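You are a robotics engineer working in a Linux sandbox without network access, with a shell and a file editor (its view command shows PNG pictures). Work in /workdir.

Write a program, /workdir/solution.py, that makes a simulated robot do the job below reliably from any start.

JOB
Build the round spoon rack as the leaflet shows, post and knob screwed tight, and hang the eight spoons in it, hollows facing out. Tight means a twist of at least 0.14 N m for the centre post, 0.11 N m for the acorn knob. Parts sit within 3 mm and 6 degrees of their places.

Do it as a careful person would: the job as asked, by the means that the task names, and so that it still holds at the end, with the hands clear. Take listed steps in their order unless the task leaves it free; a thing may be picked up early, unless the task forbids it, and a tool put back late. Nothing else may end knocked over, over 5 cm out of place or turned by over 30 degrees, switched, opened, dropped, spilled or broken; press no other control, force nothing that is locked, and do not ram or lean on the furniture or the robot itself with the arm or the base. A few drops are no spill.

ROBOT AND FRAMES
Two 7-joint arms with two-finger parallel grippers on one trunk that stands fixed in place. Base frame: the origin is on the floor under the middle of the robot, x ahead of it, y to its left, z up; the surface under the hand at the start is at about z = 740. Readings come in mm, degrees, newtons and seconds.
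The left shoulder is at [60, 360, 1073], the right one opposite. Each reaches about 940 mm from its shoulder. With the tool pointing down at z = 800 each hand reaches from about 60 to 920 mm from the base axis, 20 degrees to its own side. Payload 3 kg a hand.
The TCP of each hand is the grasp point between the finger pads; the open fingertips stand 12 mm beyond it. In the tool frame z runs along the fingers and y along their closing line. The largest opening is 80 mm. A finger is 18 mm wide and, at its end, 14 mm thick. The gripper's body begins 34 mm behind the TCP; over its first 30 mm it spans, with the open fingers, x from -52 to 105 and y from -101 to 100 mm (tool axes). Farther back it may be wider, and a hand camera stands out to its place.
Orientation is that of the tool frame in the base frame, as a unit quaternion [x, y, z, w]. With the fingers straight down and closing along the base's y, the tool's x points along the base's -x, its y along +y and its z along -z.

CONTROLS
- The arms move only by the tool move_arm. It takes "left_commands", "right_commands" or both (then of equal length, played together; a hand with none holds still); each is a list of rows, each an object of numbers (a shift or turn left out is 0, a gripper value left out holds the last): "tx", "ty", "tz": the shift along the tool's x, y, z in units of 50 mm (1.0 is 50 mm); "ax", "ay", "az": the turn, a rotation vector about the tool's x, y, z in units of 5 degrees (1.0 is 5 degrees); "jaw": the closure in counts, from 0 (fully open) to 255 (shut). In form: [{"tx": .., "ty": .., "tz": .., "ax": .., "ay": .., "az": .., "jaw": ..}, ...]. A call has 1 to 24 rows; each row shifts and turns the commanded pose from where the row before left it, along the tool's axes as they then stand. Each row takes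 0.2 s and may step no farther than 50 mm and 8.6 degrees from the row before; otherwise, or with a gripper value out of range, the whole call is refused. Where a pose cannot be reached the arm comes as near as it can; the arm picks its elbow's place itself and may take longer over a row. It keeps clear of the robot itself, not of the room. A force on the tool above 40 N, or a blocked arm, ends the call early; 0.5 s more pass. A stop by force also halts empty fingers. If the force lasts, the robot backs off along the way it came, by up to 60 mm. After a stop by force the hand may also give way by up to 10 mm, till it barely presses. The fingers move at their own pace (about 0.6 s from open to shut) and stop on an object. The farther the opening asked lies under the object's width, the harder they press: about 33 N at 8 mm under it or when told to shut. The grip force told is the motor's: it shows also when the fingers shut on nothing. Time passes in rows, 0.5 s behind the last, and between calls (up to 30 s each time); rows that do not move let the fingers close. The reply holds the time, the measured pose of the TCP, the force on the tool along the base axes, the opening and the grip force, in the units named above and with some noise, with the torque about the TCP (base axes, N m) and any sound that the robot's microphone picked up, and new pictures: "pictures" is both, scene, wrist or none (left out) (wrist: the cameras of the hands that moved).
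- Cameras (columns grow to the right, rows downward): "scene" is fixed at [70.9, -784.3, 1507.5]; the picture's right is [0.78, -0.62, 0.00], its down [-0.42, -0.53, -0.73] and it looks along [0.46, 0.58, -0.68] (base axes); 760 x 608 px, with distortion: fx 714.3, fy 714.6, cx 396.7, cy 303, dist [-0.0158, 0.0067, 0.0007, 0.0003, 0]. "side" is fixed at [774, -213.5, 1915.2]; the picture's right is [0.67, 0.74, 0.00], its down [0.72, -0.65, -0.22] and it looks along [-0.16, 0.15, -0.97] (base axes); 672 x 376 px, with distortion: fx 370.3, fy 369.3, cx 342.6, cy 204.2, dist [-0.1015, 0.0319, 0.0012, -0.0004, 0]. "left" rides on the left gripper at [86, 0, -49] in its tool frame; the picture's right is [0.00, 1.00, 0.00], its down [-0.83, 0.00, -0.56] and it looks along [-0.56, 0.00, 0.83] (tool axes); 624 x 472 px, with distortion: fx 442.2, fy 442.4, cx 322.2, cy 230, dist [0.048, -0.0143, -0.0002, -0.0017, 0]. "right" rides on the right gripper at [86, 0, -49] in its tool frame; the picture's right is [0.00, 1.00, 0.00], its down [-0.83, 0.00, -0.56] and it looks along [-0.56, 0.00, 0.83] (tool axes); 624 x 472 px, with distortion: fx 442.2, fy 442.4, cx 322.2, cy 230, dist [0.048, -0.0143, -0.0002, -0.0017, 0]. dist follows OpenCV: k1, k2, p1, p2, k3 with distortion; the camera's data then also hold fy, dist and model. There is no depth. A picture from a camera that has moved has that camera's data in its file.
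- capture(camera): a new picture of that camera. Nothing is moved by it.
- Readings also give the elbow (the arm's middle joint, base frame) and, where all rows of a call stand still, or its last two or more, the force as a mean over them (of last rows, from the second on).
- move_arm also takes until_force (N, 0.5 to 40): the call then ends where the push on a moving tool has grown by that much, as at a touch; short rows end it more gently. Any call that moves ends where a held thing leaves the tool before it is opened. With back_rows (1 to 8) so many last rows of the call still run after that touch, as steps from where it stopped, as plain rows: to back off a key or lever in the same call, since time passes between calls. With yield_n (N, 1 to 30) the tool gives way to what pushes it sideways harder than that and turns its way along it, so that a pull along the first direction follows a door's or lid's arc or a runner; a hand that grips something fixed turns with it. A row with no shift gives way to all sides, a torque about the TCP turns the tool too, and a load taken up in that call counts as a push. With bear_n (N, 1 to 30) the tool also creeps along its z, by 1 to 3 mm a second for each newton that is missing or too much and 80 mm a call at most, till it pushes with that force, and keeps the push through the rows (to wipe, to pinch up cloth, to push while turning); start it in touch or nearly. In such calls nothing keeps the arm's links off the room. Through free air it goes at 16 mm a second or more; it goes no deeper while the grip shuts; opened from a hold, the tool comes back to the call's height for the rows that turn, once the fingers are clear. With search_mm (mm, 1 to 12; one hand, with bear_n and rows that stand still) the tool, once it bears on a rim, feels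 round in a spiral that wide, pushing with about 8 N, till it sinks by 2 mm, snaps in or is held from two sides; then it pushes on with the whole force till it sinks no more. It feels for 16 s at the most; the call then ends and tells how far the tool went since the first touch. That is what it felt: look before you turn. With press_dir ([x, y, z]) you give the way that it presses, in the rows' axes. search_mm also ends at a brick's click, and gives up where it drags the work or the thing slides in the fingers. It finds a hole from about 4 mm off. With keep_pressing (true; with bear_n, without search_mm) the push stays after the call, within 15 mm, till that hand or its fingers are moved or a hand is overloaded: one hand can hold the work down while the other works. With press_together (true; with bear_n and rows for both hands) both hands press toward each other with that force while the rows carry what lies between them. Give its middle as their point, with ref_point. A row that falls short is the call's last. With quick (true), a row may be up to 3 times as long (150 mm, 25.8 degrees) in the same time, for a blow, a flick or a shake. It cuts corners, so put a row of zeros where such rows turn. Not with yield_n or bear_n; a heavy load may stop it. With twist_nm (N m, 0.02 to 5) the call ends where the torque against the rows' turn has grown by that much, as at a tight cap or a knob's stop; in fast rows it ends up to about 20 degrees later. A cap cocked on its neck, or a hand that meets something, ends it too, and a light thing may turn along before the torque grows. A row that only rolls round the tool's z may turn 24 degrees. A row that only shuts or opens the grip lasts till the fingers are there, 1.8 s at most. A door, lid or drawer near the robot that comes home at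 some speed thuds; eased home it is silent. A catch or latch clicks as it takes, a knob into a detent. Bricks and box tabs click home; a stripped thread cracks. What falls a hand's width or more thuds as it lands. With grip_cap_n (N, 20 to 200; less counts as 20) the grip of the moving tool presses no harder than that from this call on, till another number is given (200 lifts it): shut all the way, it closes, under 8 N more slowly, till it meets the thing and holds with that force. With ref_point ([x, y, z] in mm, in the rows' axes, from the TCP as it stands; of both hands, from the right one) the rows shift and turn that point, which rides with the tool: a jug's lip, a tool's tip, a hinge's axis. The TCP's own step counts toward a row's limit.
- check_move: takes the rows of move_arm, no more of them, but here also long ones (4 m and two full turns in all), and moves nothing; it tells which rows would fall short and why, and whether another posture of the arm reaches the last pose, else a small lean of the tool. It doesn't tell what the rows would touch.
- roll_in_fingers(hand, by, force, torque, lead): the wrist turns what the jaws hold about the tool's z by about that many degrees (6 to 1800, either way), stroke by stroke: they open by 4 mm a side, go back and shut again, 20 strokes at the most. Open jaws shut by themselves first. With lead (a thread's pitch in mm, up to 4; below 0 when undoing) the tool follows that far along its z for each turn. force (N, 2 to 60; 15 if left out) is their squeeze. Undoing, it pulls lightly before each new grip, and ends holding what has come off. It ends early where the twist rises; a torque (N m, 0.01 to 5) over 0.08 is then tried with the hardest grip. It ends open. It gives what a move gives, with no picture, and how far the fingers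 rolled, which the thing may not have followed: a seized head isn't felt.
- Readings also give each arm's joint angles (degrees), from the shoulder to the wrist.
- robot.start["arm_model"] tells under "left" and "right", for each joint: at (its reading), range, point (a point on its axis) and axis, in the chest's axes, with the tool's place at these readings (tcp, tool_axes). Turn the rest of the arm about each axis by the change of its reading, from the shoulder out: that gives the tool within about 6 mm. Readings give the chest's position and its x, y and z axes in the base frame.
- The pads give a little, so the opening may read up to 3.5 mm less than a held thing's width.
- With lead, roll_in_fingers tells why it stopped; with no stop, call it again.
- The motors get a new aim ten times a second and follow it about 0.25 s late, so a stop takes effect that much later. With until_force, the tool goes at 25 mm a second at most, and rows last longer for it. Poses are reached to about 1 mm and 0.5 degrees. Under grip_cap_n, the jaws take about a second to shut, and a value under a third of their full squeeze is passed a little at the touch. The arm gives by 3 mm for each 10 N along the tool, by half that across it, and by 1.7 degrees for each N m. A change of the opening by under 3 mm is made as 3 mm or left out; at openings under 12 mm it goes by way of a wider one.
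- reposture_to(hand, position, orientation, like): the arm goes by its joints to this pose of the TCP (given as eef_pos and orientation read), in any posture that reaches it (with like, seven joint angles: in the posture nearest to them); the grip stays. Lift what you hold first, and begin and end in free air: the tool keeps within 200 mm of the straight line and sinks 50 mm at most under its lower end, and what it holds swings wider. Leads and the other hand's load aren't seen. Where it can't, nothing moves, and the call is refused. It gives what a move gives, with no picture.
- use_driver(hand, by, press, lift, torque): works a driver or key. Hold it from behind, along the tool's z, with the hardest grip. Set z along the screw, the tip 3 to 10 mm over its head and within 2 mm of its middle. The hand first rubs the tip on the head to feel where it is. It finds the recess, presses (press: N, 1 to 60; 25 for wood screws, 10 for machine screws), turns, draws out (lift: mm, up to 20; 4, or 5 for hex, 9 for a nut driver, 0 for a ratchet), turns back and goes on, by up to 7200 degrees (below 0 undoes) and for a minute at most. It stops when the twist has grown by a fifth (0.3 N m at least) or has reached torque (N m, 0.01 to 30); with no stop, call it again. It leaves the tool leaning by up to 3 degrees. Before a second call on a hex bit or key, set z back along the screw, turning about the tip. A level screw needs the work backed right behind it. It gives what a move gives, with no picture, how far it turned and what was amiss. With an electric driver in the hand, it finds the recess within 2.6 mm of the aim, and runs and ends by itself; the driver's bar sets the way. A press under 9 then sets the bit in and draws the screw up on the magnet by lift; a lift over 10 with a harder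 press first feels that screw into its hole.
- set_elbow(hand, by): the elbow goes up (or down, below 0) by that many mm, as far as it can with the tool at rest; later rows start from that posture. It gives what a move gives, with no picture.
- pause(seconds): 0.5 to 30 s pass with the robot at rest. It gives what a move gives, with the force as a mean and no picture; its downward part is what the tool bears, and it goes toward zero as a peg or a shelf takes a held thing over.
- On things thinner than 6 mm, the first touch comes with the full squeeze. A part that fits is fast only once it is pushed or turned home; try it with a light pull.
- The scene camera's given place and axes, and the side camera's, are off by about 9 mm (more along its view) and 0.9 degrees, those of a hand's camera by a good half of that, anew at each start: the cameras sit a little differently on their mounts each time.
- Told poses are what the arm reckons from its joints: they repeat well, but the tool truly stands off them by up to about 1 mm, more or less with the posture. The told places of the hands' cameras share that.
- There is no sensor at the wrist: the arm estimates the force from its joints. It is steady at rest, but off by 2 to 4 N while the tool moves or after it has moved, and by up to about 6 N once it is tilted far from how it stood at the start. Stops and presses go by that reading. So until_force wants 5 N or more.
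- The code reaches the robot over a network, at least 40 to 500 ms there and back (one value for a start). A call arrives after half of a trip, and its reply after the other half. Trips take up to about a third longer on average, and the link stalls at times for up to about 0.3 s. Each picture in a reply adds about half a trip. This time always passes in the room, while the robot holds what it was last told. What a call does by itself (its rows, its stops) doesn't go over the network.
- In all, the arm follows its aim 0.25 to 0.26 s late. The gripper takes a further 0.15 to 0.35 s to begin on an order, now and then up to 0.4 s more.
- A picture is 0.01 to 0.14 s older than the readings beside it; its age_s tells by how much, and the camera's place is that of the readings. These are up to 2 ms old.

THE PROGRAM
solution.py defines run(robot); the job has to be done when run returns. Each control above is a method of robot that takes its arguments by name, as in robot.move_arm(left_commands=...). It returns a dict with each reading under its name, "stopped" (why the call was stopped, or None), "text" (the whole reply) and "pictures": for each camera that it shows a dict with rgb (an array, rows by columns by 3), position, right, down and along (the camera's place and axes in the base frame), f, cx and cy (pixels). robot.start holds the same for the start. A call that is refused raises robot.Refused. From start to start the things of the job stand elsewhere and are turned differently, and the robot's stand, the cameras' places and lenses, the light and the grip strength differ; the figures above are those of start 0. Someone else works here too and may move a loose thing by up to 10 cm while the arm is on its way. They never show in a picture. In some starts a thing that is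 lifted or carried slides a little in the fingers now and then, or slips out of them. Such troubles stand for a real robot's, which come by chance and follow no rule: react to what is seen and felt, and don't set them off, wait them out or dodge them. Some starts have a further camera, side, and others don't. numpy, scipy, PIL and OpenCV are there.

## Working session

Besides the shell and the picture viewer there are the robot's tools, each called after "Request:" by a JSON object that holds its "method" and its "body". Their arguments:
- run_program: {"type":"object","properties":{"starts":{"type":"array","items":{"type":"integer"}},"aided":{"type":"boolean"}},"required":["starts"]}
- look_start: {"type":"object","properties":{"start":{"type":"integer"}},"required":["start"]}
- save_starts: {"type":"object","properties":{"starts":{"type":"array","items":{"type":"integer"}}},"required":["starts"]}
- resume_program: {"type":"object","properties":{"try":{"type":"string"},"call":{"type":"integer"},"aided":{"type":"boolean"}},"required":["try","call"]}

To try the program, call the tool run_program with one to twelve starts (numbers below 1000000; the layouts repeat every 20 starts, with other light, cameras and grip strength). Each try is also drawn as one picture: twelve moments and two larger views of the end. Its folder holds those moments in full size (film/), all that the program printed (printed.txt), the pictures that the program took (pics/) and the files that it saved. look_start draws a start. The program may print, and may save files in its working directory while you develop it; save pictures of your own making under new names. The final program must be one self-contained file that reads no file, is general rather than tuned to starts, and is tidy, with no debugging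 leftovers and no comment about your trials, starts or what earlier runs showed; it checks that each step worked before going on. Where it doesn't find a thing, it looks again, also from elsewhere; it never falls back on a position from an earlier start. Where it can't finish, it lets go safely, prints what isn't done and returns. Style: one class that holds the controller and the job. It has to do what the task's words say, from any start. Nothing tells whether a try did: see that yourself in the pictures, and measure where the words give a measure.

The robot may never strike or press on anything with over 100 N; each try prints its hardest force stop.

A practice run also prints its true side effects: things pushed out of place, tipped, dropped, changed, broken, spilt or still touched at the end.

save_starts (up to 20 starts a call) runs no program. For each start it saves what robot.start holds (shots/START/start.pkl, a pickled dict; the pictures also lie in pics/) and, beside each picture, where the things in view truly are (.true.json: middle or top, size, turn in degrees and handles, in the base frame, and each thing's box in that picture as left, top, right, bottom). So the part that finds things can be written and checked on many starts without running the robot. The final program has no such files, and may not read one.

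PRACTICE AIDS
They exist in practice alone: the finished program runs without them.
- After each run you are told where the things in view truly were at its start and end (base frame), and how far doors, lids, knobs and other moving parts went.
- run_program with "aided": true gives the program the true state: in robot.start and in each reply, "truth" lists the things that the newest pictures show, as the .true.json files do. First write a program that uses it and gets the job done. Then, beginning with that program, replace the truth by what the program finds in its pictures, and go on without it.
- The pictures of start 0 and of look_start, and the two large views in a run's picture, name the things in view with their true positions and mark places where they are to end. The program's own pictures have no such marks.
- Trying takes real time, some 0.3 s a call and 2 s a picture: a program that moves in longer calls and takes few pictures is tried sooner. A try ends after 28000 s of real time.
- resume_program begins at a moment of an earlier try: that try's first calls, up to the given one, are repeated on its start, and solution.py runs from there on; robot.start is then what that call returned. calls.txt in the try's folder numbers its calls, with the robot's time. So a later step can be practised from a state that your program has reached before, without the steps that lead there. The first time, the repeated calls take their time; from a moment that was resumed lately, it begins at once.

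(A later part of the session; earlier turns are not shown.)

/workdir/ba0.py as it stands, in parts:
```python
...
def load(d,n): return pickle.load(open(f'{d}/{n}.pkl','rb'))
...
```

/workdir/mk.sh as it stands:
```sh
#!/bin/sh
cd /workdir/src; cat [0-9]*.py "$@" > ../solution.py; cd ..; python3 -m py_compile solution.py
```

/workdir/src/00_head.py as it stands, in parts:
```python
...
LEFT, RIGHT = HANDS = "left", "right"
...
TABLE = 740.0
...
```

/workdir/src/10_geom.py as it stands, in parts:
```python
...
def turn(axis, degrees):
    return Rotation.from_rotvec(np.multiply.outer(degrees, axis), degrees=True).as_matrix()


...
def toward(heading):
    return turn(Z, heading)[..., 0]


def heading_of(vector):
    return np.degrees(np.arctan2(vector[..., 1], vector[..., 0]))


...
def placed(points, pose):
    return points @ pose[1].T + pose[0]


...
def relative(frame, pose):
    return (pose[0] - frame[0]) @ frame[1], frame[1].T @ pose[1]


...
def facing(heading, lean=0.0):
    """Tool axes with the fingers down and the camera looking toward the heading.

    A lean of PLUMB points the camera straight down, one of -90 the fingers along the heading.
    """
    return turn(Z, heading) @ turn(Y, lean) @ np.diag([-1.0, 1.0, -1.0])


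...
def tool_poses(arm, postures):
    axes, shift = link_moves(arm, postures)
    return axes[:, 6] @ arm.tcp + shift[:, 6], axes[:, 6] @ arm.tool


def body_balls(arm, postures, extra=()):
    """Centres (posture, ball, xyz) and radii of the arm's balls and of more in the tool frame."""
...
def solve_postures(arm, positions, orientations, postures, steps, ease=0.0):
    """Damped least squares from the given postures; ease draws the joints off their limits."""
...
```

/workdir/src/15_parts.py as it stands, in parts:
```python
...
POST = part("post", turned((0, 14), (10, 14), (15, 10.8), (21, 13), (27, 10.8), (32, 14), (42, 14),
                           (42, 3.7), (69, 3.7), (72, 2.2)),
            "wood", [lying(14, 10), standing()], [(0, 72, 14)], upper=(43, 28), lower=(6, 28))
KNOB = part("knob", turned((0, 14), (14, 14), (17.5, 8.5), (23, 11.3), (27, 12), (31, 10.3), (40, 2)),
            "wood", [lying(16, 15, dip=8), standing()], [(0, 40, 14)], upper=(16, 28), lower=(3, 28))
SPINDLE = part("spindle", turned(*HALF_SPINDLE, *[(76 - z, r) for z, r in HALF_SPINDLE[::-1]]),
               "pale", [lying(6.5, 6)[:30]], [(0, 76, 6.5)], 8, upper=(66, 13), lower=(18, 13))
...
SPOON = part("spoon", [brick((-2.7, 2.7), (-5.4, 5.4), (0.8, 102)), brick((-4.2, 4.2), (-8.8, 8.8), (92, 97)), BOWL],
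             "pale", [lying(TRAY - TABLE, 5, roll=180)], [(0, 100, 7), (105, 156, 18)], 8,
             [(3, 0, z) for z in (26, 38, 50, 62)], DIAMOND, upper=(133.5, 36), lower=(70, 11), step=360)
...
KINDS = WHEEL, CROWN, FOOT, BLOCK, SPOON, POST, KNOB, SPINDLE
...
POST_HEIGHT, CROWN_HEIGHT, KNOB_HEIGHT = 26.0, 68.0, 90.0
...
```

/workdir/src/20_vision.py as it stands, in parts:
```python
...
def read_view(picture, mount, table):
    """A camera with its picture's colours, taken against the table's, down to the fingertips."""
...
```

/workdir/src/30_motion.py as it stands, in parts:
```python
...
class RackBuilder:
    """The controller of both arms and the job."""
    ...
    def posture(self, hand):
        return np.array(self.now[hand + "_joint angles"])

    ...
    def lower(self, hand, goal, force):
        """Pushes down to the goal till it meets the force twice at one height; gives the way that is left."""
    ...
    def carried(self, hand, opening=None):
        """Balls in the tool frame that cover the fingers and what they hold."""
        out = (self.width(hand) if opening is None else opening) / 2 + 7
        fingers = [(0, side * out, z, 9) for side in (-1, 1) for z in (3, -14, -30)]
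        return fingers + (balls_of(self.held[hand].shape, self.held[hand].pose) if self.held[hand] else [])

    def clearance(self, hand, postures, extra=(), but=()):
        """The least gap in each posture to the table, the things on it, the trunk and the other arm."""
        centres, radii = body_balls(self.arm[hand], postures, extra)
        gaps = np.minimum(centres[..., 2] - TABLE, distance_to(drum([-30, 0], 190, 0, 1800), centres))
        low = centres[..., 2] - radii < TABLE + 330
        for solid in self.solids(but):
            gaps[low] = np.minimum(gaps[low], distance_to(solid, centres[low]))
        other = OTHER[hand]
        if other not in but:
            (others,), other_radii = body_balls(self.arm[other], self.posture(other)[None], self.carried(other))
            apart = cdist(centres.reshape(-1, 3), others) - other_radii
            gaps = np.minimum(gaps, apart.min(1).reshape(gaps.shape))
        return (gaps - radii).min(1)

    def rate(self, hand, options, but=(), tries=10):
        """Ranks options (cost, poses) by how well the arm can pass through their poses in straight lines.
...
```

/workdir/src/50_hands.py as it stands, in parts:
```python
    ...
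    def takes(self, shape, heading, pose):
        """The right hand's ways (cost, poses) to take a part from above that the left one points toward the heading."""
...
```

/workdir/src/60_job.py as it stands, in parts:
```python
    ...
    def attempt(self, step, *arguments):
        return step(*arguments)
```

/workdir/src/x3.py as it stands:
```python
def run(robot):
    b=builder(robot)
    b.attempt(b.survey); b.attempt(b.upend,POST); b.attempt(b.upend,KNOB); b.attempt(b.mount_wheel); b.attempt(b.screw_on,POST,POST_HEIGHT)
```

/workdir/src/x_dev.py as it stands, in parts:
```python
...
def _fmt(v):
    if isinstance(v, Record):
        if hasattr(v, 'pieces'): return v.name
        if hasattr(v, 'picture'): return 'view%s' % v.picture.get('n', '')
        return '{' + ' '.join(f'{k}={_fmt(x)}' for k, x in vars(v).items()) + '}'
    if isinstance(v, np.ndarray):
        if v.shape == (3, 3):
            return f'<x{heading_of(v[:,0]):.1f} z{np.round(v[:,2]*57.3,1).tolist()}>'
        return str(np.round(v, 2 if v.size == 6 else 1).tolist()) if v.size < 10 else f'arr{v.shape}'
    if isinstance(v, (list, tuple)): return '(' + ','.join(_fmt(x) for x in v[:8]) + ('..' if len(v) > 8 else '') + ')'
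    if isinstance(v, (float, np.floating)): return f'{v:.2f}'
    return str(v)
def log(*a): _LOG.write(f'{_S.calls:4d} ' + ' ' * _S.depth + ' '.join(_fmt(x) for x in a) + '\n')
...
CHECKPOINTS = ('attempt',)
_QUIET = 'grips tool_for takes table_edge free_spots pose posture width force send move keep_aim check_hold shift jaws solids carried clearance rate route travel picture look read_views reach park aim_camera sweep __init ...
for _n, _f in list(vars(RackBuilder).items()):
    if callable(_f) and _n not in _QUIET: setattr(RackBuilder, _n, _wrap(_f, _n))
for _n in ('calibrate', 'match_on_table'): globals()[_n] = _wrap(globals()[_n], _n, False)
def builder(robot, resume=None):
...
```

```bash
cd /workdir && ls runs; grep -n "def run" -A60 runs/022_start0/solution.py | cut -c1-220 | tail -80
```

```text
002_start0
003_start0
004_start0
005_start0
006_start0
007_start0
008_start0
009_start0
010_start0
011_start0
012_start0
013_start0
014_start0
015_start0
016_start0
017_start0
018_start100
018_start101
019_start100
019_start101
019_start102
019_start103
019_start104
019_start105
019_start106
019_start107
019_start108
019_start109
020_start0
021_start0
022_start0
023_start100
023_start102
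023_start107
024_start0
663:def run(robot):
664-    b=begin(robot); L,R=HANDS
665-    b.park(L)
666-    W=(np.array([691,-95,865.]),turn(Z,-116))
667-    b.load[R]=[(0,0,z,15) for z in (30,60,90,120)]
668-    a=199; A=facing(a+180); slot=W[0]+82*toward(a)+12*Z
669-    b.reach(R,[(0,[(slot+Z*(134+25),A)])],ignore=['rack']); show(b,R)
670-    held=(np.array([0,0,133.5]),np.diag([1,-1,-1.]))
671-    for dx,dy in ((0,0),(1.5,0),(-1.5,0),(0,1.5),(0,-1.5),(2.5,0),(-2.5,0),(0,2.5),(0,-2.5),(3.5,0),(-3.5,0),(0,3.5),(2,2)):
672-        v=b.look(R); t=b.pose(R)
673-        p=nail_pattern(WHEEL,v,865,W[0],15); f=fit(WHEEL,p,[v],[3,3,0,0,0,3],edges=False)
674-        yaw=heading_of(f.pose[1][:,0]); aa=a+wrapped(yaw-a,45); slot=f.pose[0]+82*toward(aa)+12*Z
675-        g=fit(SPOON,(t[0]+t[1]@held[0],t[1]@held[1]),[v],[3,2,3,3,5,3],t[1]); held=((g.pose[0]-t[0])@t[1],t[1].T@g.pose[1])
676-        A=facing(aa+180)@np.diag([1,-1,-1.])@held[1].T
677-        goal=slot+A@[dx,dy,0]-A@held[0]
678-        b.settle(R,goal+4*Z,A); f0=b.force(R)
679-        ok=b.move(R,goal-10*Z,step=4,until_force=8)
680-        print((dx,dy),'wheel',f.pose[0],round(aa,1),f.marks,'held',held[0],held[1][:,2]*57,g.marks,round(g.outline,2),'->',ok,b.pose(R)[0]-goal,b.force(R)-f0)
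681-        if (dx,dy)==(0,0): cap(b,R,'in')
682-        b.move(R,goal+25*Z,step=10,rest=1)
683-    v=b.look(R); t=b.pose(R)
684-    g=fit(SPOON,(t[0]+t[1]@held[0],t[1]@held[1]),[v],[3,2,3,3,5,3],t[1]); held=((g.pose[0]-t[0])@t[1],t[1].T@g.pose[1])
685-    A=facing(aa+180)@np.diag([1,-1,-1.])@held[1].T; goal=slot-A@held[0]
686-    b.settle(R,goal+4*Z,A); ok=b.move(R,goal-10*Z,step=4,until_force=8); show(b,R,ok)
687-    ok=b.move(R,goal-84*Z,step=15,until_force=12); show(b,R,ok); print(b.pose(R)[0]-goal)
688-    ok=b.move(R,goal-96*Z,step=3,until_force=6); show(b,R,ok); print(b.pose(R)[0]-goal); cap(b,R,'seat'); cap(b,'scene','seat2')
689-    b.move(R,b.pose(R)[0]+1.0*Z); show(b,R); b.jaws(R,44); show(b,R); b.shift(R,60*Z,step=20); cap(b,R,'out'); cap(b,'scene','out2')
```

```bash
cd /workdir && for r in runs/00[4-9]_start0 runs/01*_start0 runs/02[01]_start0; do echo "== $r"; grep -n "def run" -A40 $r/solution.py | grep -i -E "left|hand" | cut -c1-200 | head -12; done 2>/dev/null | head -120
```

```text
== runs/004_start0
94-    d=Dev(robot); L,R='left','right'
== runs/005_start0
94-    d=Dev(robot); L,R='left','right'; print(list(robot.start))
95-    # knob: carry it away with the right hand, turned
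== runs/006_start0
94-    d=Dev(robot); L,R='left','right'
== runs/007_start0
94-    d=Dev(robot); L,R='left','right'
99-    d.call(R,'roll_in_fingers',hand=R,by=360,lead=2,force=15)
101-    d.call(R,'roll_in_fingers',hand=R,by=1800,lead=2,force=15,torque=0.2)
== runs/008_start0
94-    d=Dev(robot); L,R='left','right'
95-    d.call(R,'roll_in_fingers',hand=R,by=850,lead=2,force=15)
96-    print(d.st['text'].split('chest axes')[1], [k for k in d.st if not k.startswith(('left_','right_'))])
== runs/009_start0
94-    d=Dev(robot); L,R='left','right'
== runs/010_start0
131-    d=Dev(robot); L,R='left','right'
== runs/011_start0
131-    d=Dev(robot); L,R='left','right'
== runs/012_start0
131-    d=Dev(robot); L,R='left','right'
== runs/013_start0
131-    d=Dev(robot); L,R='left','right'
== runs/014_start0
131-    d=Dev(robot); L,R='left','right'
== runs/015_start0
131-    d=Dev(robot); L,R='left','right'
== runs/016_start0
131-    d=Dev(robot); L,R='left','right'
== runs/017_start0
131-    d=Dev(robot); L,R='left','right'
== runs/020_start0
397-    b=begin(robot); L,R=HANDS
== runs/021_start0
655-    b=begin(robot); L,R=HANDS
```

```bash
cd /workdir && grep -n "def run" -A40 runs/020_start0/solution.py | cut -c1-220; grep -n "def run" -A40 runs/021_start0/solution.py | cut -c1-220;  grep -n "def run" -A30 runs/005_start0/solution.py | cut -c1-220
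```

```text
396:def run(robot):
397-    b=begin(robot); L,R=HANDS
398-    H=np.array([480,100,930.]); HB=facing(-120,-90); RB=facing(-120); g=H+[0,0,128.5-70+5]
399-    b.load[L]=[(x,0,0,20) for x in(-70,-30,30,60)]
400-    b.reach(L,[(0,[(H,HB)])]); show(b,L); cap(b,L,'a5'); b.jaws(R,56)
401-    b.reach(R,[(0,[(g+[0,0,100],RB),(g+[0,0,60],RB)])]); show(b,R); cap(b,R,'a6'); cap(b,'scene','a7')
402-    b.move(R,g+[0,0,45],step=15); cap(b,R,'a8'); b.settle(R,g); cap(b,R,'a9'); cap(b,L,'a10'); show(b,R); show(b,L)
403-    b.jaws(R,0); show(b,R); show(b,L); b.jaws(L,40); b.move(L,H-HB[:,2]*150); cap(b,R,'a11'); cap(b,L,'a12'); show(b,R)
654:def run(robot):
655-    b=begin(robot); L,R=HANDS
656-    b.park(L)
657-    W=(np.array([691,-95,865.]),turn(Z,-116))
658-    b.load[R]=[(0,0,z,15) for z in (30,60,90,120)]
659-    a=199; A=facing(a+180); slot=W[0]+82*toward(a)+12*Z
660-    b.reach(R,[(0,[(slot+Z*(134+25),A)])],ignore=['rack']); show(b,R)
661-    held=(np.array([0,0,133.5]),np.diag([1,-1,-1.]))
662-    for dx,dy in ((0,0),(1.5,0),(-1.5,0),(0,1.5),(0,-1.5),(2.5,0),(-2.5,0),(0,2.5),(0,-2.5),(3.5,0),(-3.5,0),(0,3.5),(2,2)):
663-        v=b.look(R); t=b.pose(R)
664-        p=nail_pattern(WHEEL,v,865,W[0],15); f=fit(WHEEL,p,[v],[3,3,0,0,0,3],edges=False)
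665-        yaw=heading_of(f.pose[1][:,0]); aa=a+wrapped(yaw-a,45); slot=f.pose[0]+82*toward(aa)+12*Z
666-        g=fit(SPOON,(t[0]+t[1]@held[0],t[1]@held[1]),[v],[3,2,3,3,5,3],t[1]); held=((g.pose[0]-t[0])@t[1],t[1].T@g.pose[1])
667-        A=facing(aa+180)@np.diag([1,-1,-1.])@held[1].T
668-        goal=slot+A@[dx,dy,0]-A@held[0]
669-        b.settle(R,goal+4*Z,A); f0=b.force(R)
670-        ok=b.move(R,goal-10*Z,step=4,until_force=8)
671-        print((dx,dy),'wheel',f.pose[0],round(aa,1),f.marks,'held',held[0],held[1][:,2]*57,g.marks,round(g.outline,2),'->',ok,b.pose(R)[0]-goal,b.force(R)-f0)
672-        if (dx,dy)==(0,0): cap(b,R,'in')
673-        b.move(R,goal+25*Z,step=10,rest=1)
674-    v=b.look(R); t=b.pose(R)
675-    g=fit(SPOON,(t[0]+t[1]@held[0],t[1]@held[1]),[v],[3,2,3,3,5,3],t[1]); held=((g.pose[0]-t[0])@t[1],t[1].T@g.pose[1])
676-    A=facing(aa+180)@np.diag([1,-1,-1.])@held[1].T; goal=slot-A@held[0]
677-    b.settle(R,goal+4*Z,A); ok=b.move(R,goal-10*Z,step=4,until_force=8); show(b,R,ok)
678-    ok=b.move(R,goal-84*Z,step=15,until_force=12); show(b,R,ok); print(b.pose(R)[0]-goal)
679-    ok=b.move(R,goal-96*Z,step=3,until_force=6); show(b,R,ok); print(b.pose(R)[0]-goal); cap(b,R,'seat'); cap(b,'scene','seat2')
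680-    b.move(R,b.pose(R)[0]+1.0*Z); show(b,R); b.jaws(R,44); show(b,R); b.shift(R,60*Z,step=20); cap(b,R,'out'); cap(b,'scene','out2')
93:def run(robot):
94-    d=Dev(robot); L,R='left','right'; print(list(robot.start))
95-    # knob: carry it away with the right hand, turned
96-    d.go(R,[560,-95,980],DOWN); d.jaw(R,45); d.go(R,[560.5,-95.2,790],tag=None); d.go(R,[560.5,-95.2,755],step=15); d.jaw(R,0)
97-    d.by(R,[0,0,60],tag=None); d.go(R,[555,-75,815],rz(80)@DOWN,tag=None); d.go(R,[555,-75,750],until_force=5,step=5); d.jaw(R,45); d.by(R,[0,0,150],tag=None); d.cap(R,'b0')
98-    d.go(R,[560,-350,1000],DOWN,tag=None)
99-    # wheel
100-    d.go(R,[703,-311.6,900],DOWN,tag=None); d.jaw(R,55); d.go(R,[703,-311.6,790],tag=None); d.fine(R,[703,-311.6,766]); d.jaw(R,0); d.cap(R,'b1')
101-    d.go(R,[703,-311.6,950]); d.go(R,[692,-95,950]); d.fine(R,[692,-95,930]); d.cap(R,'b2')
102-    d.go(R,[692,-95,885],until_force=6,step=5); d.cap(R,'b3'); d.jaw(R,55); d.by(R,[0,0,100]); d.cap(R,'b4')
103-    # post
104-    d.go(R,[560,20,990],rz(80)@DOWN,tag=None); d.go(R,[560.3,19.8,783],tag=None); d.jaw(R,0); d.jaw(R,40); d.go(R,None,rz(-10)@DOWN); d.jaw(R,0); d.cap(R,'b5')
105-    d.go(R,[560,20,990],tag=None); d.go(R,[692,-95,990],rz(100)@DOWN,tag=None); d.fine(R,[692,-95,946]); d.cap(R,'b6')
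106-    d.go(R,[692,-95,930],until_force=5,step=2); d.cap(R,'b7'); d.cap('scene','b8')
```

```bash
cd /workdir && grep -n "def run" -A30 runs/004_start0/solution.py | cut -c1-250; grep -n "def run" -A30 runs/006_start0/solution.py | cut -c1-250; grep -n "def run" -A30 runs/009_start0/solution.py | cut -c1-250; grep -n "def run" -A30 runs/017_start0/solution.py | cut -c1-250
```

```text
93:def run(robot):
94-    d=Dev(robot); L,R='left','right'
95-    base=np.array([586.3,42.0,754]); e=np.array([-0.815,-0.579,0])
96-    Rg=rz(-144.6)@DOWN; g=base+e*6
97-    d.rep(L,g+[0,0,200],Rg,[10,20,10,120,0,50,-110]); d.jaw(L,50)
98-    d.go(L,g+[0,0,60]); d.cap(L,'a0'); d.go(L,g+[0,0,1],step=15); d.jaw(L,0); d.cap(L,'a1')
99-    d.by(L,[0,0,200]); d.cap(L,'a2')
100-    H=np.array([470,0,930.])
101-    d.rep(L,H,HA,[-44,57,66,137,88,39,-171]); d.cap(L,'a3')
102-    RB=rz(-100)@DOWN
103-    d.rep(R,H+[0,0,130],RB,[20,10,20,120,0,50,100]) if False else None
104-    RB=rz(80)@DOWN
105-    d.rep(R,H+[0,0,130],RB,[20,10,20,120,0,50,-40]); d.jaw(R,50); d.cap(R,'a4')
106-    d.go(R,H+[0,0,37],step=15); d.cap(L,'a5'); d.cap(R,'a6'); d.cap('scene','a7')
107-    d.jaw(R,0); d.show(L,'L'); d.jaw(L,50); d.go(L,H-HA[:,2]*120); d.cap(R,'a8'); d.cap(L,'a9')
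108-    d.go(L,H-HA[:,2]*220+[0,0,60])
109-    d.go(R,[560,20,930]); d.go(R,[560,20,790]); d.go(R,[560,20,775],until_force=5,step=4); d.jaw(R,50)
110-    d.cap(R,'a10')
111-    d.by(R,[0,0,200]); d.cap(R,'a11')
93:def run(robot):
94-    d=Dev(robot); L,R='left','right'
95-    d.go(R,[560.3,19.8,783],tag=None); d.jaw(R,0); d.by(R,[0,0,200],tag=None); d.go(R,[560,-300,983],DOWN,tag=None); d.go(R,[720,-600,950],tag=None);  d.go(R,[720,-600,795],tag=None)
96-    d.go(R,[720,-600,775],until_force=5,step=4); d.jaw(R,45);  d.by(R,[0,0,200],tag=None)
97-    # wheel
98-    d.go(R,[703,-311.6,900],DOWN,tag=None); d.jaw(R,55); d.go(R,[703,-311.6,790],tag=None); d.fine(R,[703,-311.6,766]); d.jaw(R,0); d.cap(R,'b1')
99-    d.go(R,[703,-311.6,950],tag=None); d.go(R,[692,-95,950],tag=None); d.fine(R,[692,-95,930]); d.cap(R,'b2')
100-    d.go(R,[692,-95,885],until_force=6,step=5); d.cap(R,'b3'); d.jaw(R,55); d.by(R,[0,0,100],tag=None); d.cap(R,'b4')
101-    # post
102-    d.go(R,[720,-600,990],rz(60)@DOWN,tag=None); d.go(R,[720,-600,783],tag=None); d.jaw(R,0); d.jaw(R,40); d.go(R,None,rz(-30)@DOWN); d.jaw(R,0); d.cap(R,'b5')
103-    d.go(R,[720,-600,990],tag=None); d.go(R,[692,-95,990],rz(100)@DOWN,tag=None); d.fine(R,[692,-95,946]); d.cap(R,'b6')
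104-    d.go(R,[692,-95,930],until_force=5,step=2); d.cap(R,'b7'); d.cap('scene','b8')
93:def run(robot):
94-    d=Dev(robot); L,R='left','right'
95-    d.jaw(R,42)
96-    P=np.array([692,-95,937.]); R0=rz(110)@DOWN
97-    for F in (0,1,5,10,14,0):
98-        d.aim[R]=d.pose(R); d.go(R,P,R0,tag=None); d.go(R,P,rz(-8)@R0,tag=None)
99-        d.cap(R,f'f{F}a')
100-        if F: d.st=robot.move_arm(right_commands=[{'jaw':255}])
101-        kw=dict(bear_n=F,keep_pressing=True) if F else {}
102-        d.st=robot.move_arm(right_commands=[{}]*3,**kw); z0=d.pose(R)[0][2]
103-        T=[];Fz=[]
104-        for i in range(16):
105-            r=d.st=robot.move_arm(right_commands=[{'az':0.4}],**kw)
106-            T.append(r['right_wrist_torque'][2]); Fz.append(r['right_contact_force'][2])
107-        print(F,T,'mean',np.mean(T[3:]).round(3),np.std(T[3:]).round(3),'Fz',np.mean(Fz).round(1),'dz',round(d.pose(R)[0][2]-z0,1),[l for l in r['text'].split('\n') if 'sound' in l])
108-        d.st=robot.move_arm(right_commands=[{'jaw':120}])
130:def run(robot):
131-    d=Dev(robot); L,R='left','right'
132-    d.st=robot.move_arm(right_commands=[{'tz':-12/50},{}]); d.jaw(R,50); d.aim[R]=d.pose(R); d.by(R,[0,0,100],tag=None)
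133-    d.rep(R,[450,-300,1100],DOWN,[0,-13,4,129,1,64,4])
134-    u=rz(9)[:,0]; tip=np.array([555,108,758.])-78*u; g=tip+70*u
135-    Rg=rz(9)@DOWN
136-    d.rep(L,g+[0,0,150],Rg,[11,0,6,137,1,52,16]); d.jaw(L,30); d.cap(L,'a0')
137-    d.go(L,g+[0,0,30]); d.cap(L,'a1'); d.fine(L,g+[0,0,-1]); d.cap(L,'a2'); d.jaw(L,0); d.cap(L,'a3'); d.by(L,[0,0,200]); d.cap(L,'a4')
138-    H=np.array([480,80,930.]); HB=rz(-120)@ry(-90)@DOWN
139-    d.rep(L,H,HB,[-44,57,66,137,88,39,-171]); d.cap(L,'a5')
140-    RB=rz(-120)@DOWN; b=H+[0,0,128.5-70+5]
141-    d.rep(R,b+[0,0,90],RB,[30,10,20,120,0,50,-190]); d.jaw(R,56); d.cap(R,'a6'); d.cap('scene','a7')
142-    d.go(R,b+[0,0,40],step=15);  d.cap(R,'a8'); d.fine(R,b); d.cap(R,'a9'); d.cap(L,'a10')
143-    d.jaw(R,0); d.show(L,'L'); d.jaw(L,40); d.go(L,H-HB[:,2]*150); d.cap(R,'a11'); d.cap(L,'a12')
```

View /workdir/runs/024_start0/film.png

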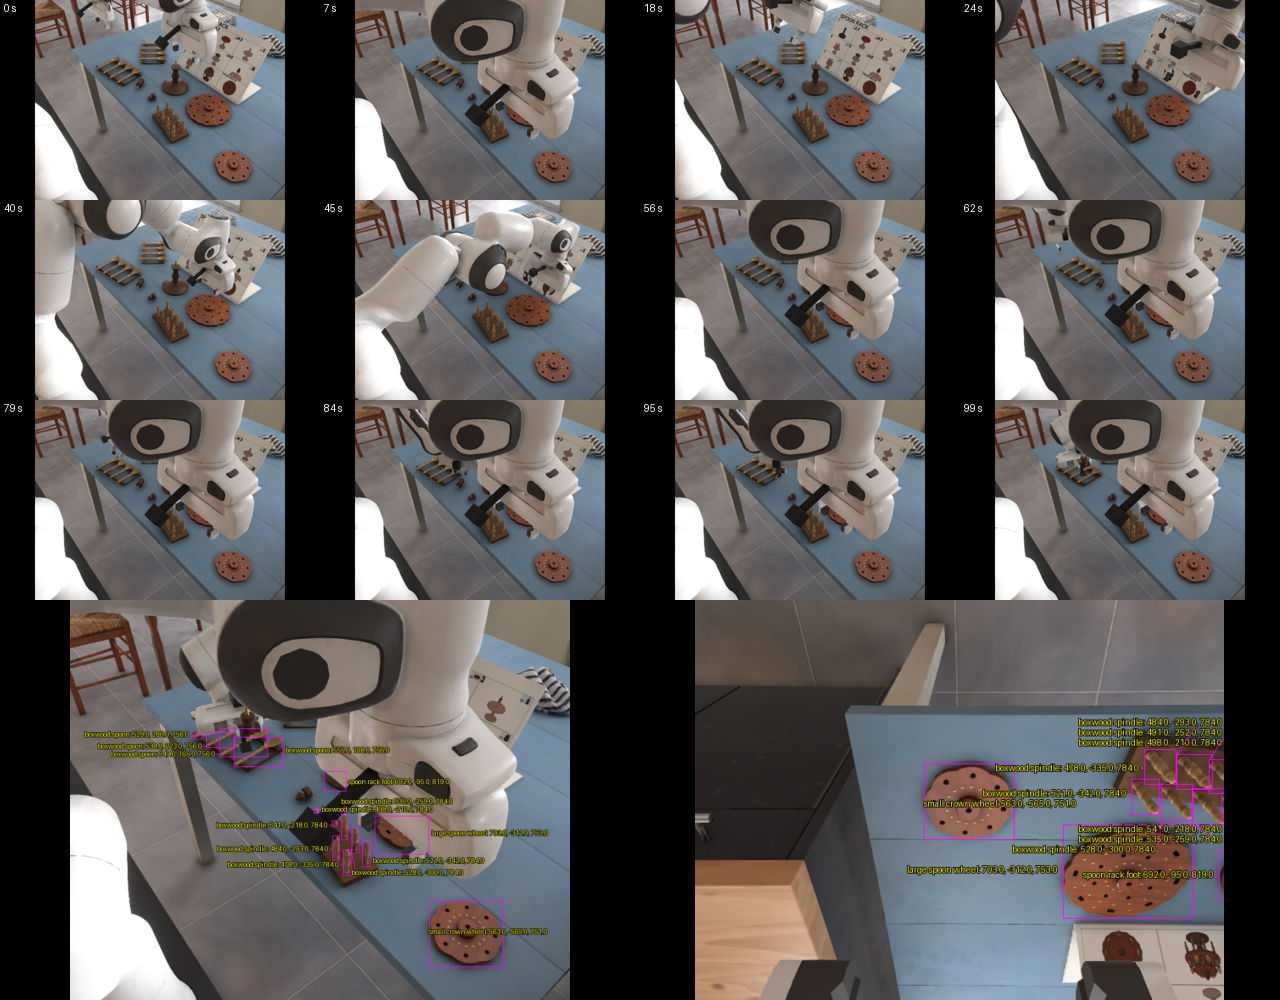

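```bash
cd /workdir && cat > off.py <<'E'
# offline builder: exec after tools.py
import re,ast
for f in sorted(glob.glob('/workdir/src/[3-9]*.py')): _src=globals().get('_src','')+open(f).read()
def log(*a): pass
exec(_src); del _src
K={s.name:s for s in KINDS}
def offline(run,ck,call=None,layout=None):
    layout=int(run.split('start')[1])%20 if layout is None else layout
    start=pickle.load(open(f'/workdir/shots/{layout}/start.pkl','rb'))
    b=RackBuilder(Record(start=start,Refused=RuntimeError)); b.now=dict(start)
    st=pickle.load(open(f'/workdir/runs/{run}/ck{ck}.pkl','rb'))
    st['built']=[(K[n],p) for n,p in st['built']]
    st['held']={h: v and Record(**{**v,'shape':K[v['shape']]}) for h,v in st['held'].items()}
    vars(b).update(st)
    for l in open(f'/workdir/runs/{run}/log.txt'):
        m=re.match(r'\s*(\d+)\s+\. \w+ ([lr]) (\[.*?\]) F.* w([\d.]+) q(\[.*?\])',l)
        if m and int(m[1])<=(call or ck): setq(b,{'l':LEFT,'r':RIGHT}[m[2]],ast.literal_eval(m[5]),float(m[4]))
    return b
def setq(b,h,q,w=None):
    p,a=tool_poses(b.arm[h],np.array([q],float)); b.now[h+'_joint angles']=list(q); b.now[h+'_eef_pos']=p[0]; b.now[h+'_orientation']=Rotation.from_matrix(a[0]).as_quat(); b.aim[h]=(p[0],a[0])
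    if w is not None: b.now[h+'_width']=w
def seen(run,n):
    cam,p,mount,table=pickle.load(open(f'/workdir/runs/{run}/p{n}.pkl','rb')); p['rgb']=cv2.imdecode(p['rgb'],1)
    return read_view(p,mount,table)
E
cat > t.py <<'E'
exec(open('tools.py').read()); exec(open('off.py').read())
b=offline('024_start0',46,60)
pose=(np.array([479.9,-0.6,906.6]),turn(Z,-104.8))
b.held[LEFT]=Record(shape=POST,pose=relative(b.pose(LEFT),pose))
b.loose['post']=[]
op=b.takes(POST,-105,pose)
print(b.rate(RIGHT,op,but=(LEFT,))[:3])
print(b.rate(RIGHT,op))
q=b.rate(RIGHT,op,but=(LEFT,))[0]
qq=solve_postures(b.arm[RIGHT],op[q[1]][1][1][0][None],op[q[1]][1][1][1][None],q[2][None],12)[0]
for post in (q[2][None],qq):
    c,r=body_balls(b.arm[RIGHT],post,b.carried(RIGHT)); (o,),ro=body_balls(b.arm[LEFT],b.posture(LEFT)[None],b.carried(LEFT))
    D=cdist(c[0],o)-r[:,None]-ro
    for k in np.argsort(D.ravel())[:8]:
        i,j=np.unravel_index(k,D.shape); print(i,j,len(b.arm[RIGHT].radius),D[i,j],c[0][i],r[i],o[j],ro[j])
E
python3 t.py
```

```text
[(np.float64(2.1002647817124087), np.int64(0), array([ 26.17,   3.47,  14.55, 120.89,  -1.05,  55.76, -33.69])), (np.float64(3.387562324937758), np.int64(2), array([ 38.39,   3.36,   2.17, 120.89,  -0.15,  55.76,  -9.33])), (np.float64(3.4154446068431428), np.int64(1), array([ 25.37,   3.49,  15.36, 120.88,  -1.11,  55.77, -58.65]))]
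[]
56 63 53 38.400325732034695 [ 449.96    7.42 1025.6 ] 9.0 [479.9  -0.6 972.6] 14.0
53 63 53 38.400325732034744 [ 509.84   -8.62 1025.6 ] 9.0 [479.9  -0.6 972.6] 14.0
56 62 53 51.73285756613322 [ 449.96    7.42 1025.6 ] 9.0 [479.9  -0.6 957.6] 14.0
53 62 53 51.73285756613322 [ 509.84   -8.62 1025.6 ] 9.0 [479.9  -0.6 957.6] 14.0
57 63 53 53.55716818169246 [ 449.96    7.42 1042.6 ] 9.0 [479.9  -0.6 972.6] 14.0
54 63 53 53.557168181692546 [ 509.84   -8.62 1042.6 ] 9.0 [479.9  -0.6 972.6] 14.0
56 61 53 65.60022573334642 [ 449.96    7.42 1025.6 ] 9.0 [479.9  -0.6 942.6] 14.0
53 61 53 65.60022573334646 [ 509.84   -8.62 1025.6 ] 9.0 [479.9  -0.6 942.6] 14.0
22 63 53 -4.000000000000114 [ 479.9   -0.6 1004.6] 22.0 [479.9  -0.6 972.6] 14.0
23 63 53 2.0032893313197278 [ 460.1     4.71 1004.6 ] 22.0 [479.9  -0.6 972.6] 14.0
21 63 53 2.003289331319941 [ 499.7    -5.91 1004.6 ] 22.0 [479.9  -0.6 972.6] 14.0
56 61 53 8.256999216175362 [449.96   7.42 946.6 ] 9.0 [479.9  -0.6 942.6] 14.0
53 61 53 8.256999216175775 [509.84  -8.62 946.6 ] 9.0 [479.9  -0.6 942.6] 14.0
57 62 53 8.575306807693718 [449.96   7.42 963.6 ] 9.0 [479.9  -0.6 957.6] 14.0
54 62 53 8.575306807693966 [509.84  -8.62 963.6 ] 9.0 [479.9  -0.6 957.6] 14.0
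58 63 53 8.780497164141153 [449.96   7.42 979.6 ] 9.0 [479.9  -0.6 972.6] 14.0
```

```bash
cd /workdir && python3 - <<'E'
import re
p='src/30_motion.py'; s=open(p).read()
s=s.replace("""body_balls(self.arm[other], self.posture(other)[None], self.carried(other))""","""body_balls(self.arm[other], self.posture(other)[None],
                                                self.carried(other) if extra else ())""")
open(p,'w').write(s)
p='src/x_dev.py'; s=open(p).read()
s=s.replace("""    if isinstance(v, (float, np.floating)): return f'{v:.2f}'""","""    if isinstance(v, (float, np.floating)): return f'{v:.2f}'
    if callable(v): return v.__name__""")
s=s.replace("_QUIET = 'grips","_QUIET = 'spot next_part grips")
s=s.replace("for _n in ('calibrate', 'match_on_table')","for _n in ('calibrate',)")
open(p,'w').write(s)
E
cat > src/x3.py <<'E'
def run(robot):
    b=builder(robot,('024_start0',46))
    b.attempt(b.upend,POST); b.attempt(b.upend,KNOB); b.attempt(b.mount_wheel); b.attempt(b.screw_on,POST,POST_HEIGHT); b.attempt(b.park,LEFT)
E
./mk.sh x_dev.py x3.py
```

```text
(no output)
```

Request:
{"method": "resume_program", "body": {"try": "024_start0", "call": 46}}

```text
start 0: the program crashed; ended at 145 s after 46 calls; force stops 0; side effects: rack knob is still touched; picture: runs/025_start0/film.png
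truly, at the start (base frame, mm): spoon rack foot middle [692.0, -95.0, 819.0], turned 74.0 degrees; large spoon wheel middle [703.0, -312.0, 753.0], turned -96.0 degrees; small crown wheel middle [563.0, -565.0, 751.0], turned 16.0 degrees; boxwood spindle middle [498.0, -210.0, 784.0], turned -99.0 degrees; boxwood spindle middle [491.0, -252.0, 784.0], turned -99.0 degrees; boxwood spindle middle [484.0, -293.0, 784.0], turned -99.0 degrees; boxwood spindle middle [478.0, -335.0, 784.0], turned -99.0 degrees; boxwood spindle middle [541.0, -218.0, 784.0], turned -99.0 degrees; boxwood spindle middle [535.0, -259.0, 784.0], turned -99.0 degrees; boxwood spindle middle [528.0, -300.0, 784.0], turned -99.0 degrees; boxwood spindle middle [521.0, -342.0, 784.0], turned -99.0 degrees; boxwood spoon middle [529.0, 280.0, 756.0], turned -81.0 degrees; boxwood spoon middle [538.0, 223.0, 756.0], turned -81.0 degrees; boxwood spoon middle [547.0, 165.0, 756.0], turned -81.0 degrees; boxwood spoon middle [555.0, 108.0, 756.0], turned -81.0 degrees; boxwood spoon middle [853.0, 296.0, 756.0], turned -127.0 degrees
truly, at the end (base frame, mm): spoon rack foot middle [692.0, -95.0, 819.0], turned 74.0 degrees; large spoon wheel middle [703.0, -312.0, 753.0], turned -96.0 degrees; small crown wheel middle [563.0, -565.0, 751.0], turned 16.0 degrees; boxwood spindle middle [498.0, -210.0, 784.0], turned -99.0 degrees; boxwood spindle middle [491.0, -252.0, 784.0], turned -99.0 degrees; boxwood spindle middle [484.0, -293.0, 784.0], turned -99.0 degrees; boxwood spindle middle [478.0, -335.0, 784.0], turned -99.0 degrees; boxwood spindle middle [541.0, -218.0, 784.0], turned -99.0 degrees; boxwood spindle middle [535.0, -259.0, 784.0], turned -99.0 degrees; boxwood spindle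 middle [528.0, -300.0, 784.0], turned -99.0 degrees; boxwood spindle middle [521.0, -342.0, 784.0], turned -99.0 degrees; boxwood spoon middle [529.0, 280.0, 756.0], turned -81.0 degrees; boxwood spoon middle [538.0, 223.0, 756.0], turned -81.0 degrees; boxwood spoon middle [547.0, 165.0, 756.0], turned -81.0 degrees; boxwood spoon middle [555.0, 108.0, 756.0], turned -81.0 degrees; boxwood spoon middle [853.0, 296.0, 756.0], turned -127.0 degrees
Traceback (most recent call last):
  File "solution.py", line 1354, in run
    b.attempt(b.upend,POST); b.attempt(b.upend,KNOB); b.attempt(b.mount_wheel); b.attempt(b.screw_on,POST,POST_HEIGHT); b.attempt(b.park,LEFT)
                             ~~~~~~~~~^^^^^^^^^^^^^^
  File "solution.py", line 1333, in g
    try: out = f(*a, **k)
               ~^^^^^^^^^
  File "solution.py", line 1283, in attempt
    return step(*arguments)
  File "solution.py", line 1333, in g
    try: out = f(*a, **k)
               ~^^^^^^^^^
  File "solution.py", line 1179, in upend
    self.fetch(shape)
    ~~~~~~~~~~^^^^^^^
  File "solution.py", line 1333, in g
    try: out = f(*a, **k)
               ~^^^^^^^^^
  File "solution.py", line 1174, in fetch
    self.hand_over()
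    ~~~~~~~~~~~~~~^^
  File "solution.py", line 1333, in g
    try: out = f(*a, **k)
               ~^^^^^^^^^
  File "solution.py", line 1144, in hand_over
    point, axes = options[self.reach(RIGHT, options)][1][1]
                          ~~~~~~~~~~^^^^^^^^^^^^^^^^
  File "solution.py", line 752, in reach
    raise OutOfReach(f"the {hand} hand finds no way to {np.round(options[0][1][-1][0])}")
<run_path>.OutOfReach: the right hand finds no way to [479.  -2. 943.]
```

```bash
cd /workdir && cat runs/025_start0/log.txt | cut -c1-200 | sed -n '20,200p'
```

```text
  58      . repo l [457.7, 34.5, 896.8] F[1.6, 0.9, 1.5] Tz-0.21 w26.9 q[19, 24, 1, 124, 66, 78, -140] t90.4   
  59      . repo l [479.9, 0.3, 915.1] F[2.0, 2.5, 1.5] Tz-0.27 w26.9 q[18, 29, 1, 126, 93, 88, -155] t91.9   
  59     < present = -105
  60     > see_load left view60
  60     < see_load = {pose=([479.2, -2.3, 909.7],<x-105.1 z[-0.1, 0.1, 57.3]>) marks=0 outline=0.00 worth=0.00}
  61     . repo r [506.2, -344.0, 1118.2] F[-2.5, 0.7, 0.6] Tz0.09 w48.0 q[3, -20, 0, 133, -5, 67, -31] t94.2   
  62     . repo r [478.7, -1.7, 1032.0] F[-1.7, 1.6, 1.4] Tz0.0 w48.0 q[22, 3, 19, 121, -1, 56, -34] t95.8   
  63     . move r [478.9, -2.4, 1002.2] F[-0.7, 2.6, 1.7] Tz0.17 w48.0 q[22, 5, 19, 123, -2, 52, -33] t96.8   
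  63     > home_in right [0.0, 0.0, 0.0] [479.2, -2.2, 952.7] <x-105.0 z[0.1, -0.1, -57.3]> (10,0)
  64      . move r [479.3, -2.7, 962.9] F[-2.3, 1.7, 2.9] Tz0.2 w48.0 q[28, 8, 13, 125, -3, 47, -33] t99.3 {'until_force': 14}  
  65      . move r [479.2, -2.5, 953.0] F[-1.3, 3.7, 3.0] Tz0.38 w48.0 q[28, 10, 13, 126, -3, 45, -32] t100.7 {'until_force': 14}  
  65     < home_in = [479.0, -1.5, 952.7]
  65     > close_on right post ([479.2, -2.3, 909.7],<x-105.1 z[-0.1, 0.1, 57.3]>) 43.00 28
  66      . move r [479.2, -2.5, 953.1] F[-1.2, 3.5, 3.2] Tz0.38 w25.8 q[28, 10, 13, 126, -3, 45, -32] t102.7   
  67     . move l [479.6, 0.3, 915.2] F[2.0, 2.4, 1.9] Tz-0.32 w48.8 q[18, 29, 1, 126, 93, 88, -155] t104.1   
  68     . move l [501.9, 87.1, 915.4] F[1.1, 2.5, 1.1] Tz-0.34 w48.8 q[11, 29, -4, 126, 85, 94, -155] t105.5   
  69     . repo l [329.9, 560.3, 1150.1] F[-1.2, -0.1, 0.3] Tz0.07 w48.8 q[-17, -43, -15, 144, -10, 78, -26] t109.6   
  69   > stand right [536.0, -20.0, 740.0]
  69    > put_down right [536.0, -20.0, 740.0] ((1.50,740.00,<x45.0 z[-0.0, 0.0, 57.3]>),(1.00,740.00,<x90.0 z[-0.0, 0.0, 57.3]>),(0.50,740.00,<x135.0 z[-0.0, -0.0, 57.3]>),(0.00,740.00,<x180.0 z[-0.0
  70     . repo r [571.6, -409.1, 852.9] F[-1.8, 2.1, 0.5] Tz0.07 w25.8 q[-1, 16, -5, 135, 3, 29, -8] t111.9   
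  71     . move r [572.3, -408.2, 806.2] F[-1.5, 1.6, 1.8] Tz0.13 w25.8 q[-1, 23, -4, 134, 4, 23, -9] t113.1   
  71     > lower right [571.8, -408.0, 783.4] 6
  72      . move r [572.6, -408.3, 782.8] F[-0.4, 1.6, 7.8] Tz0.11 w25.8 q[-2, 26, -3, 133, 5, 21, -9] t114.9 {'until_force': 6}  
  72     < lower = -0.56
  72     > let_go right 82.00 spare=20
  73      . move r [572.4, -408.4, 782.7] F[0.0, 0.4, -0.7] Tz0.07 w45.8 q[-2, 26, -3, 133, 5, 21, -9] t116.4   
  74      . move r [571.2, -408.7, 861.6] F[0.5, 0.3, -2.5] Tz0.18 w45.8 q[-1, 15, -5, 135, 3, 30, -8] t118.2   
  74 > attempt upend knob
  74  > upend knob
  74   > fetch knob
  75    . repo r [329.8, -560.5, 1150.2] F[1.3, 4.5, -1.0] Tz-0.04 w45.8 q[-16, -43, -16, 144, -11, 78, -26] t120.7   
  75    > grasp left knob ([567.9, -96.5, 756.0],<x-1.9 z[-56.7, 1.9, -8.0]>) ((0.00,<x-1.9 z[0.0, 0.0, -57.3]>),(2.40,<x-1.9 z[-0.4, -11.9, -56.0]>),(2.40,<x-1.9 z[0.4, 11.9, -56.0]>),(2.00,<x-1.9 z[
  76     . move l [329.9, 560.4, 1150.1] F[-1.4, 1.1, 0.8] Tz0.11 w45.8 q[-17, -43, -15, 144, -10, 78, -26] t122.1   
  77     . repo l [611.9, 366.1, 1073.5] F[-1.2, 3.2, -0.5] Tz0.06 w45.8 q[5, -3, 0, 125, -31, 53, -62] t124.2   
  78     . repo l [654.6, 139.1, 970.4] F[-1.6, 3.7, -0.1] Tz-0.13 w45.8 q[15, 17, 10, 116, -44, 42, -78] t125.6   
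  79     . repo l [564.4, -95.8, 843.2] F[-0.7, 2.0, -0.7] Tz0.0 w45.8 q[30, 37, 14, 106, -53, 28, -97] t127.1   
  81     . move l [561.6, -94.1, 813.6] F[-1.5, 1.6, -0.1] Tz0.23 w45.8 q[31, 40, 12, 106, -56, 27, -93] t128.4   
  81     > home_in left [0.0, 0.0, 0.0] [561.8, -94.8, 758.1] <x-1.1 z[23.3, -0.4, -52.3]> (14,6,0)
  82      . move l [561.0, -94.1, 772.0] F[-0.7, 2.8, 1.3] Tz-0.06 w45.8 q[33, 45, 9, 103, -59, 24, -89] t131.1 {'until_force': 14}  
  83      . move l [562.3, -95.1, 764.3] F[-0.4, 3.0, 1.0] Tz0.05 w45.8 q[34, 46, 9, 102, -60, 24, -89] t132.3 {'until_force': 14}  
  84      . move l [561.6, -94.3, 757.7] F[-1.2, 2.5, -0.6] Tz0.15 w45.8 q[34, 47, 8, 102, -60, 23, -88] t133.5 {'until_force': 14}  
  84     < home_in = [562.3, -95.6, 758.1]
  84     > close_on left knob ([564.8, -94.8, 756.0],<x-1.1 z[-56.7, 1.1, -8.0]>) 3 28
  85      . move l [561.6, -94.3, 757.7] F[-1.0, 2.4, -0.7] Tz0.15 w27.0 q[34, 47, 8, 102, -60, 23, -88] t135.3   
  86     . move l [561.6, -94.6, 787.2] F[-0.6, 1.6, -2.2] Tz0.08 w27.0 q[32, 43, 10, 104, -58, 25, -91] t136.5   
  87     . move l [561.5, -94.3, 822.3] F[-1.5, 1.7, -1.6] Tz0.0 w27.0 q[31, 39, 12, 106, -55, 27, -94] t137.6   
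  87    > hand_over
  88     . move r [329.8, -560.4, 1150.1] F[-3.1, 3.4, 0.4] Tz-0.01 w48.8 q[-16, -43, -16, 144, -11, 78, -25] t138.9   
  88     > present
  89      . repo l [530.2, -12.8, 826.1] F[-0.7, 0.4, -0.9] Tz0.03 w27.0 q[30, 32, 11, 111, -24, 44, -104] t140.9   
  90      . repo l [470.2, 45.8, 824.5] F[0.1, 0.4, 0.8] Tz0.02 w27.0 q[27, 32, 4, 111, 21, 67, -125] t142.8   
  91      . repo l [480.2, 0.1, 915.5] F[2.5, 2.0, 0.6] Tz-0.16 w27.0 q[24, 32, -4, 111, 67, 90, -146] t144.8   
  91     < present = -130
  92     > see_load left view92
  92     < see_load = {pose=([478.8, -1.5, 912.6],<x-130.0 z[0.0, -0.0, 57.3]>) marks=0 outline=0.00 worth=0.00}
  92    ! hand_over OutOfReach the right hand finds no way to [479.  -2. 943.]
  92   ! fetch OutOfReach the right hand finds no way to [479.  -2. 943.]
  92  ! upend OutOfReach the right hand finds no way to [479.  -2. 943.]
  92 ! attempt OutOfReach the right hand finds no way to [479.  -2. 943.]
```

```bash
cd /workdir && cat > t.py <<'E'
exec(open('tools.py').read()); exec(open('off.py').read())
b=offline('024_start0',46,60)
def hb(h,tool):
    a=b.arm[h]; m=a.link==6; c=(a.centre[m]-a.tcp)@a.tool
    return placed(c,tool),a.radius[m]
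for sh in (POST,KNOB,SPINDLE,SPOON):
    rest=sh.rests[0][0]; pose=(np.array([0,0,rest[0]]),rest[1])
    out=[]
    for lean in (-24,-12,0,8,12,18,24):
      row=[]
      for roll in (0,12):
        ax=turn(toward(0),roll)@facing(0,lean); p=placed(sh.lower[0]*Z,pose); p[2]=max(p[2]+2.5,TABLE+13.5)
        inside=relative((p,ax),pose)
        up=(np.array([0,0,0.]),turn(Z,heading_of((facing(0,-90)@inside[1])[:,0])))
        tool=(up[0]-up[1]@inside[1].T@inside[0],up[1]@inside[1].T)
        o,ro=hb(LEFT,tool)
        g=[]
        for c,(h,t) in b.takes(sh,0,up):
            cc,r=hb(RIGHT,t); g.append(round((cdist(cc,o)-r[:,None]-ro).min()))
        row.append(g[:3:2])
      out.append((lean,row))
    print(sh.name,out)
E
python3 t.py
```

```text
post [(-24, [[48, 51], [48, 50]]), (-12, [[34, 37], [34, 37]]), (0, [[20, 23], [20, 23]]), (8, [[11, 14], [11, 14]]), (12, [[6, 10], [6, 9]]), (18, [[0, 4], [0, 3]]), (24, [[-5, -2], [-5, -2]])]
knob [(-24, [[48, 51], [48, 50]]), (-12, [[35, 38], [35, 37]]), (0, [[21, 24], [20, 23]]), (8, [[11, 15], [11, 14]]), (12, [[6, 10], [6, 9]]), (18, [[-1, 3], [-1, 3]]), (24, [[-7, -3], [-7, -4]])]
spindle [(-24, [[60, 63], [60, 62]]), (-12, [[46, 49], [46, 48]]), (0, [[32, 35], [32, 34]]), (8, [[23, 25], [23, 25]]), (12, [[18, 21], [18, 21]]), (18, [[12, 15], [12, 14]]), (24, [[6, 9], [6, 9]])]
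spoon [(-24, [[72], [74]]), (-12, [[60], [61]]), (0, [[44], [46]]), (8, [[34], [36]]), (12, [[30], [32]]), (18, [[20], [22]]), (24, [[6], [9]])]
```

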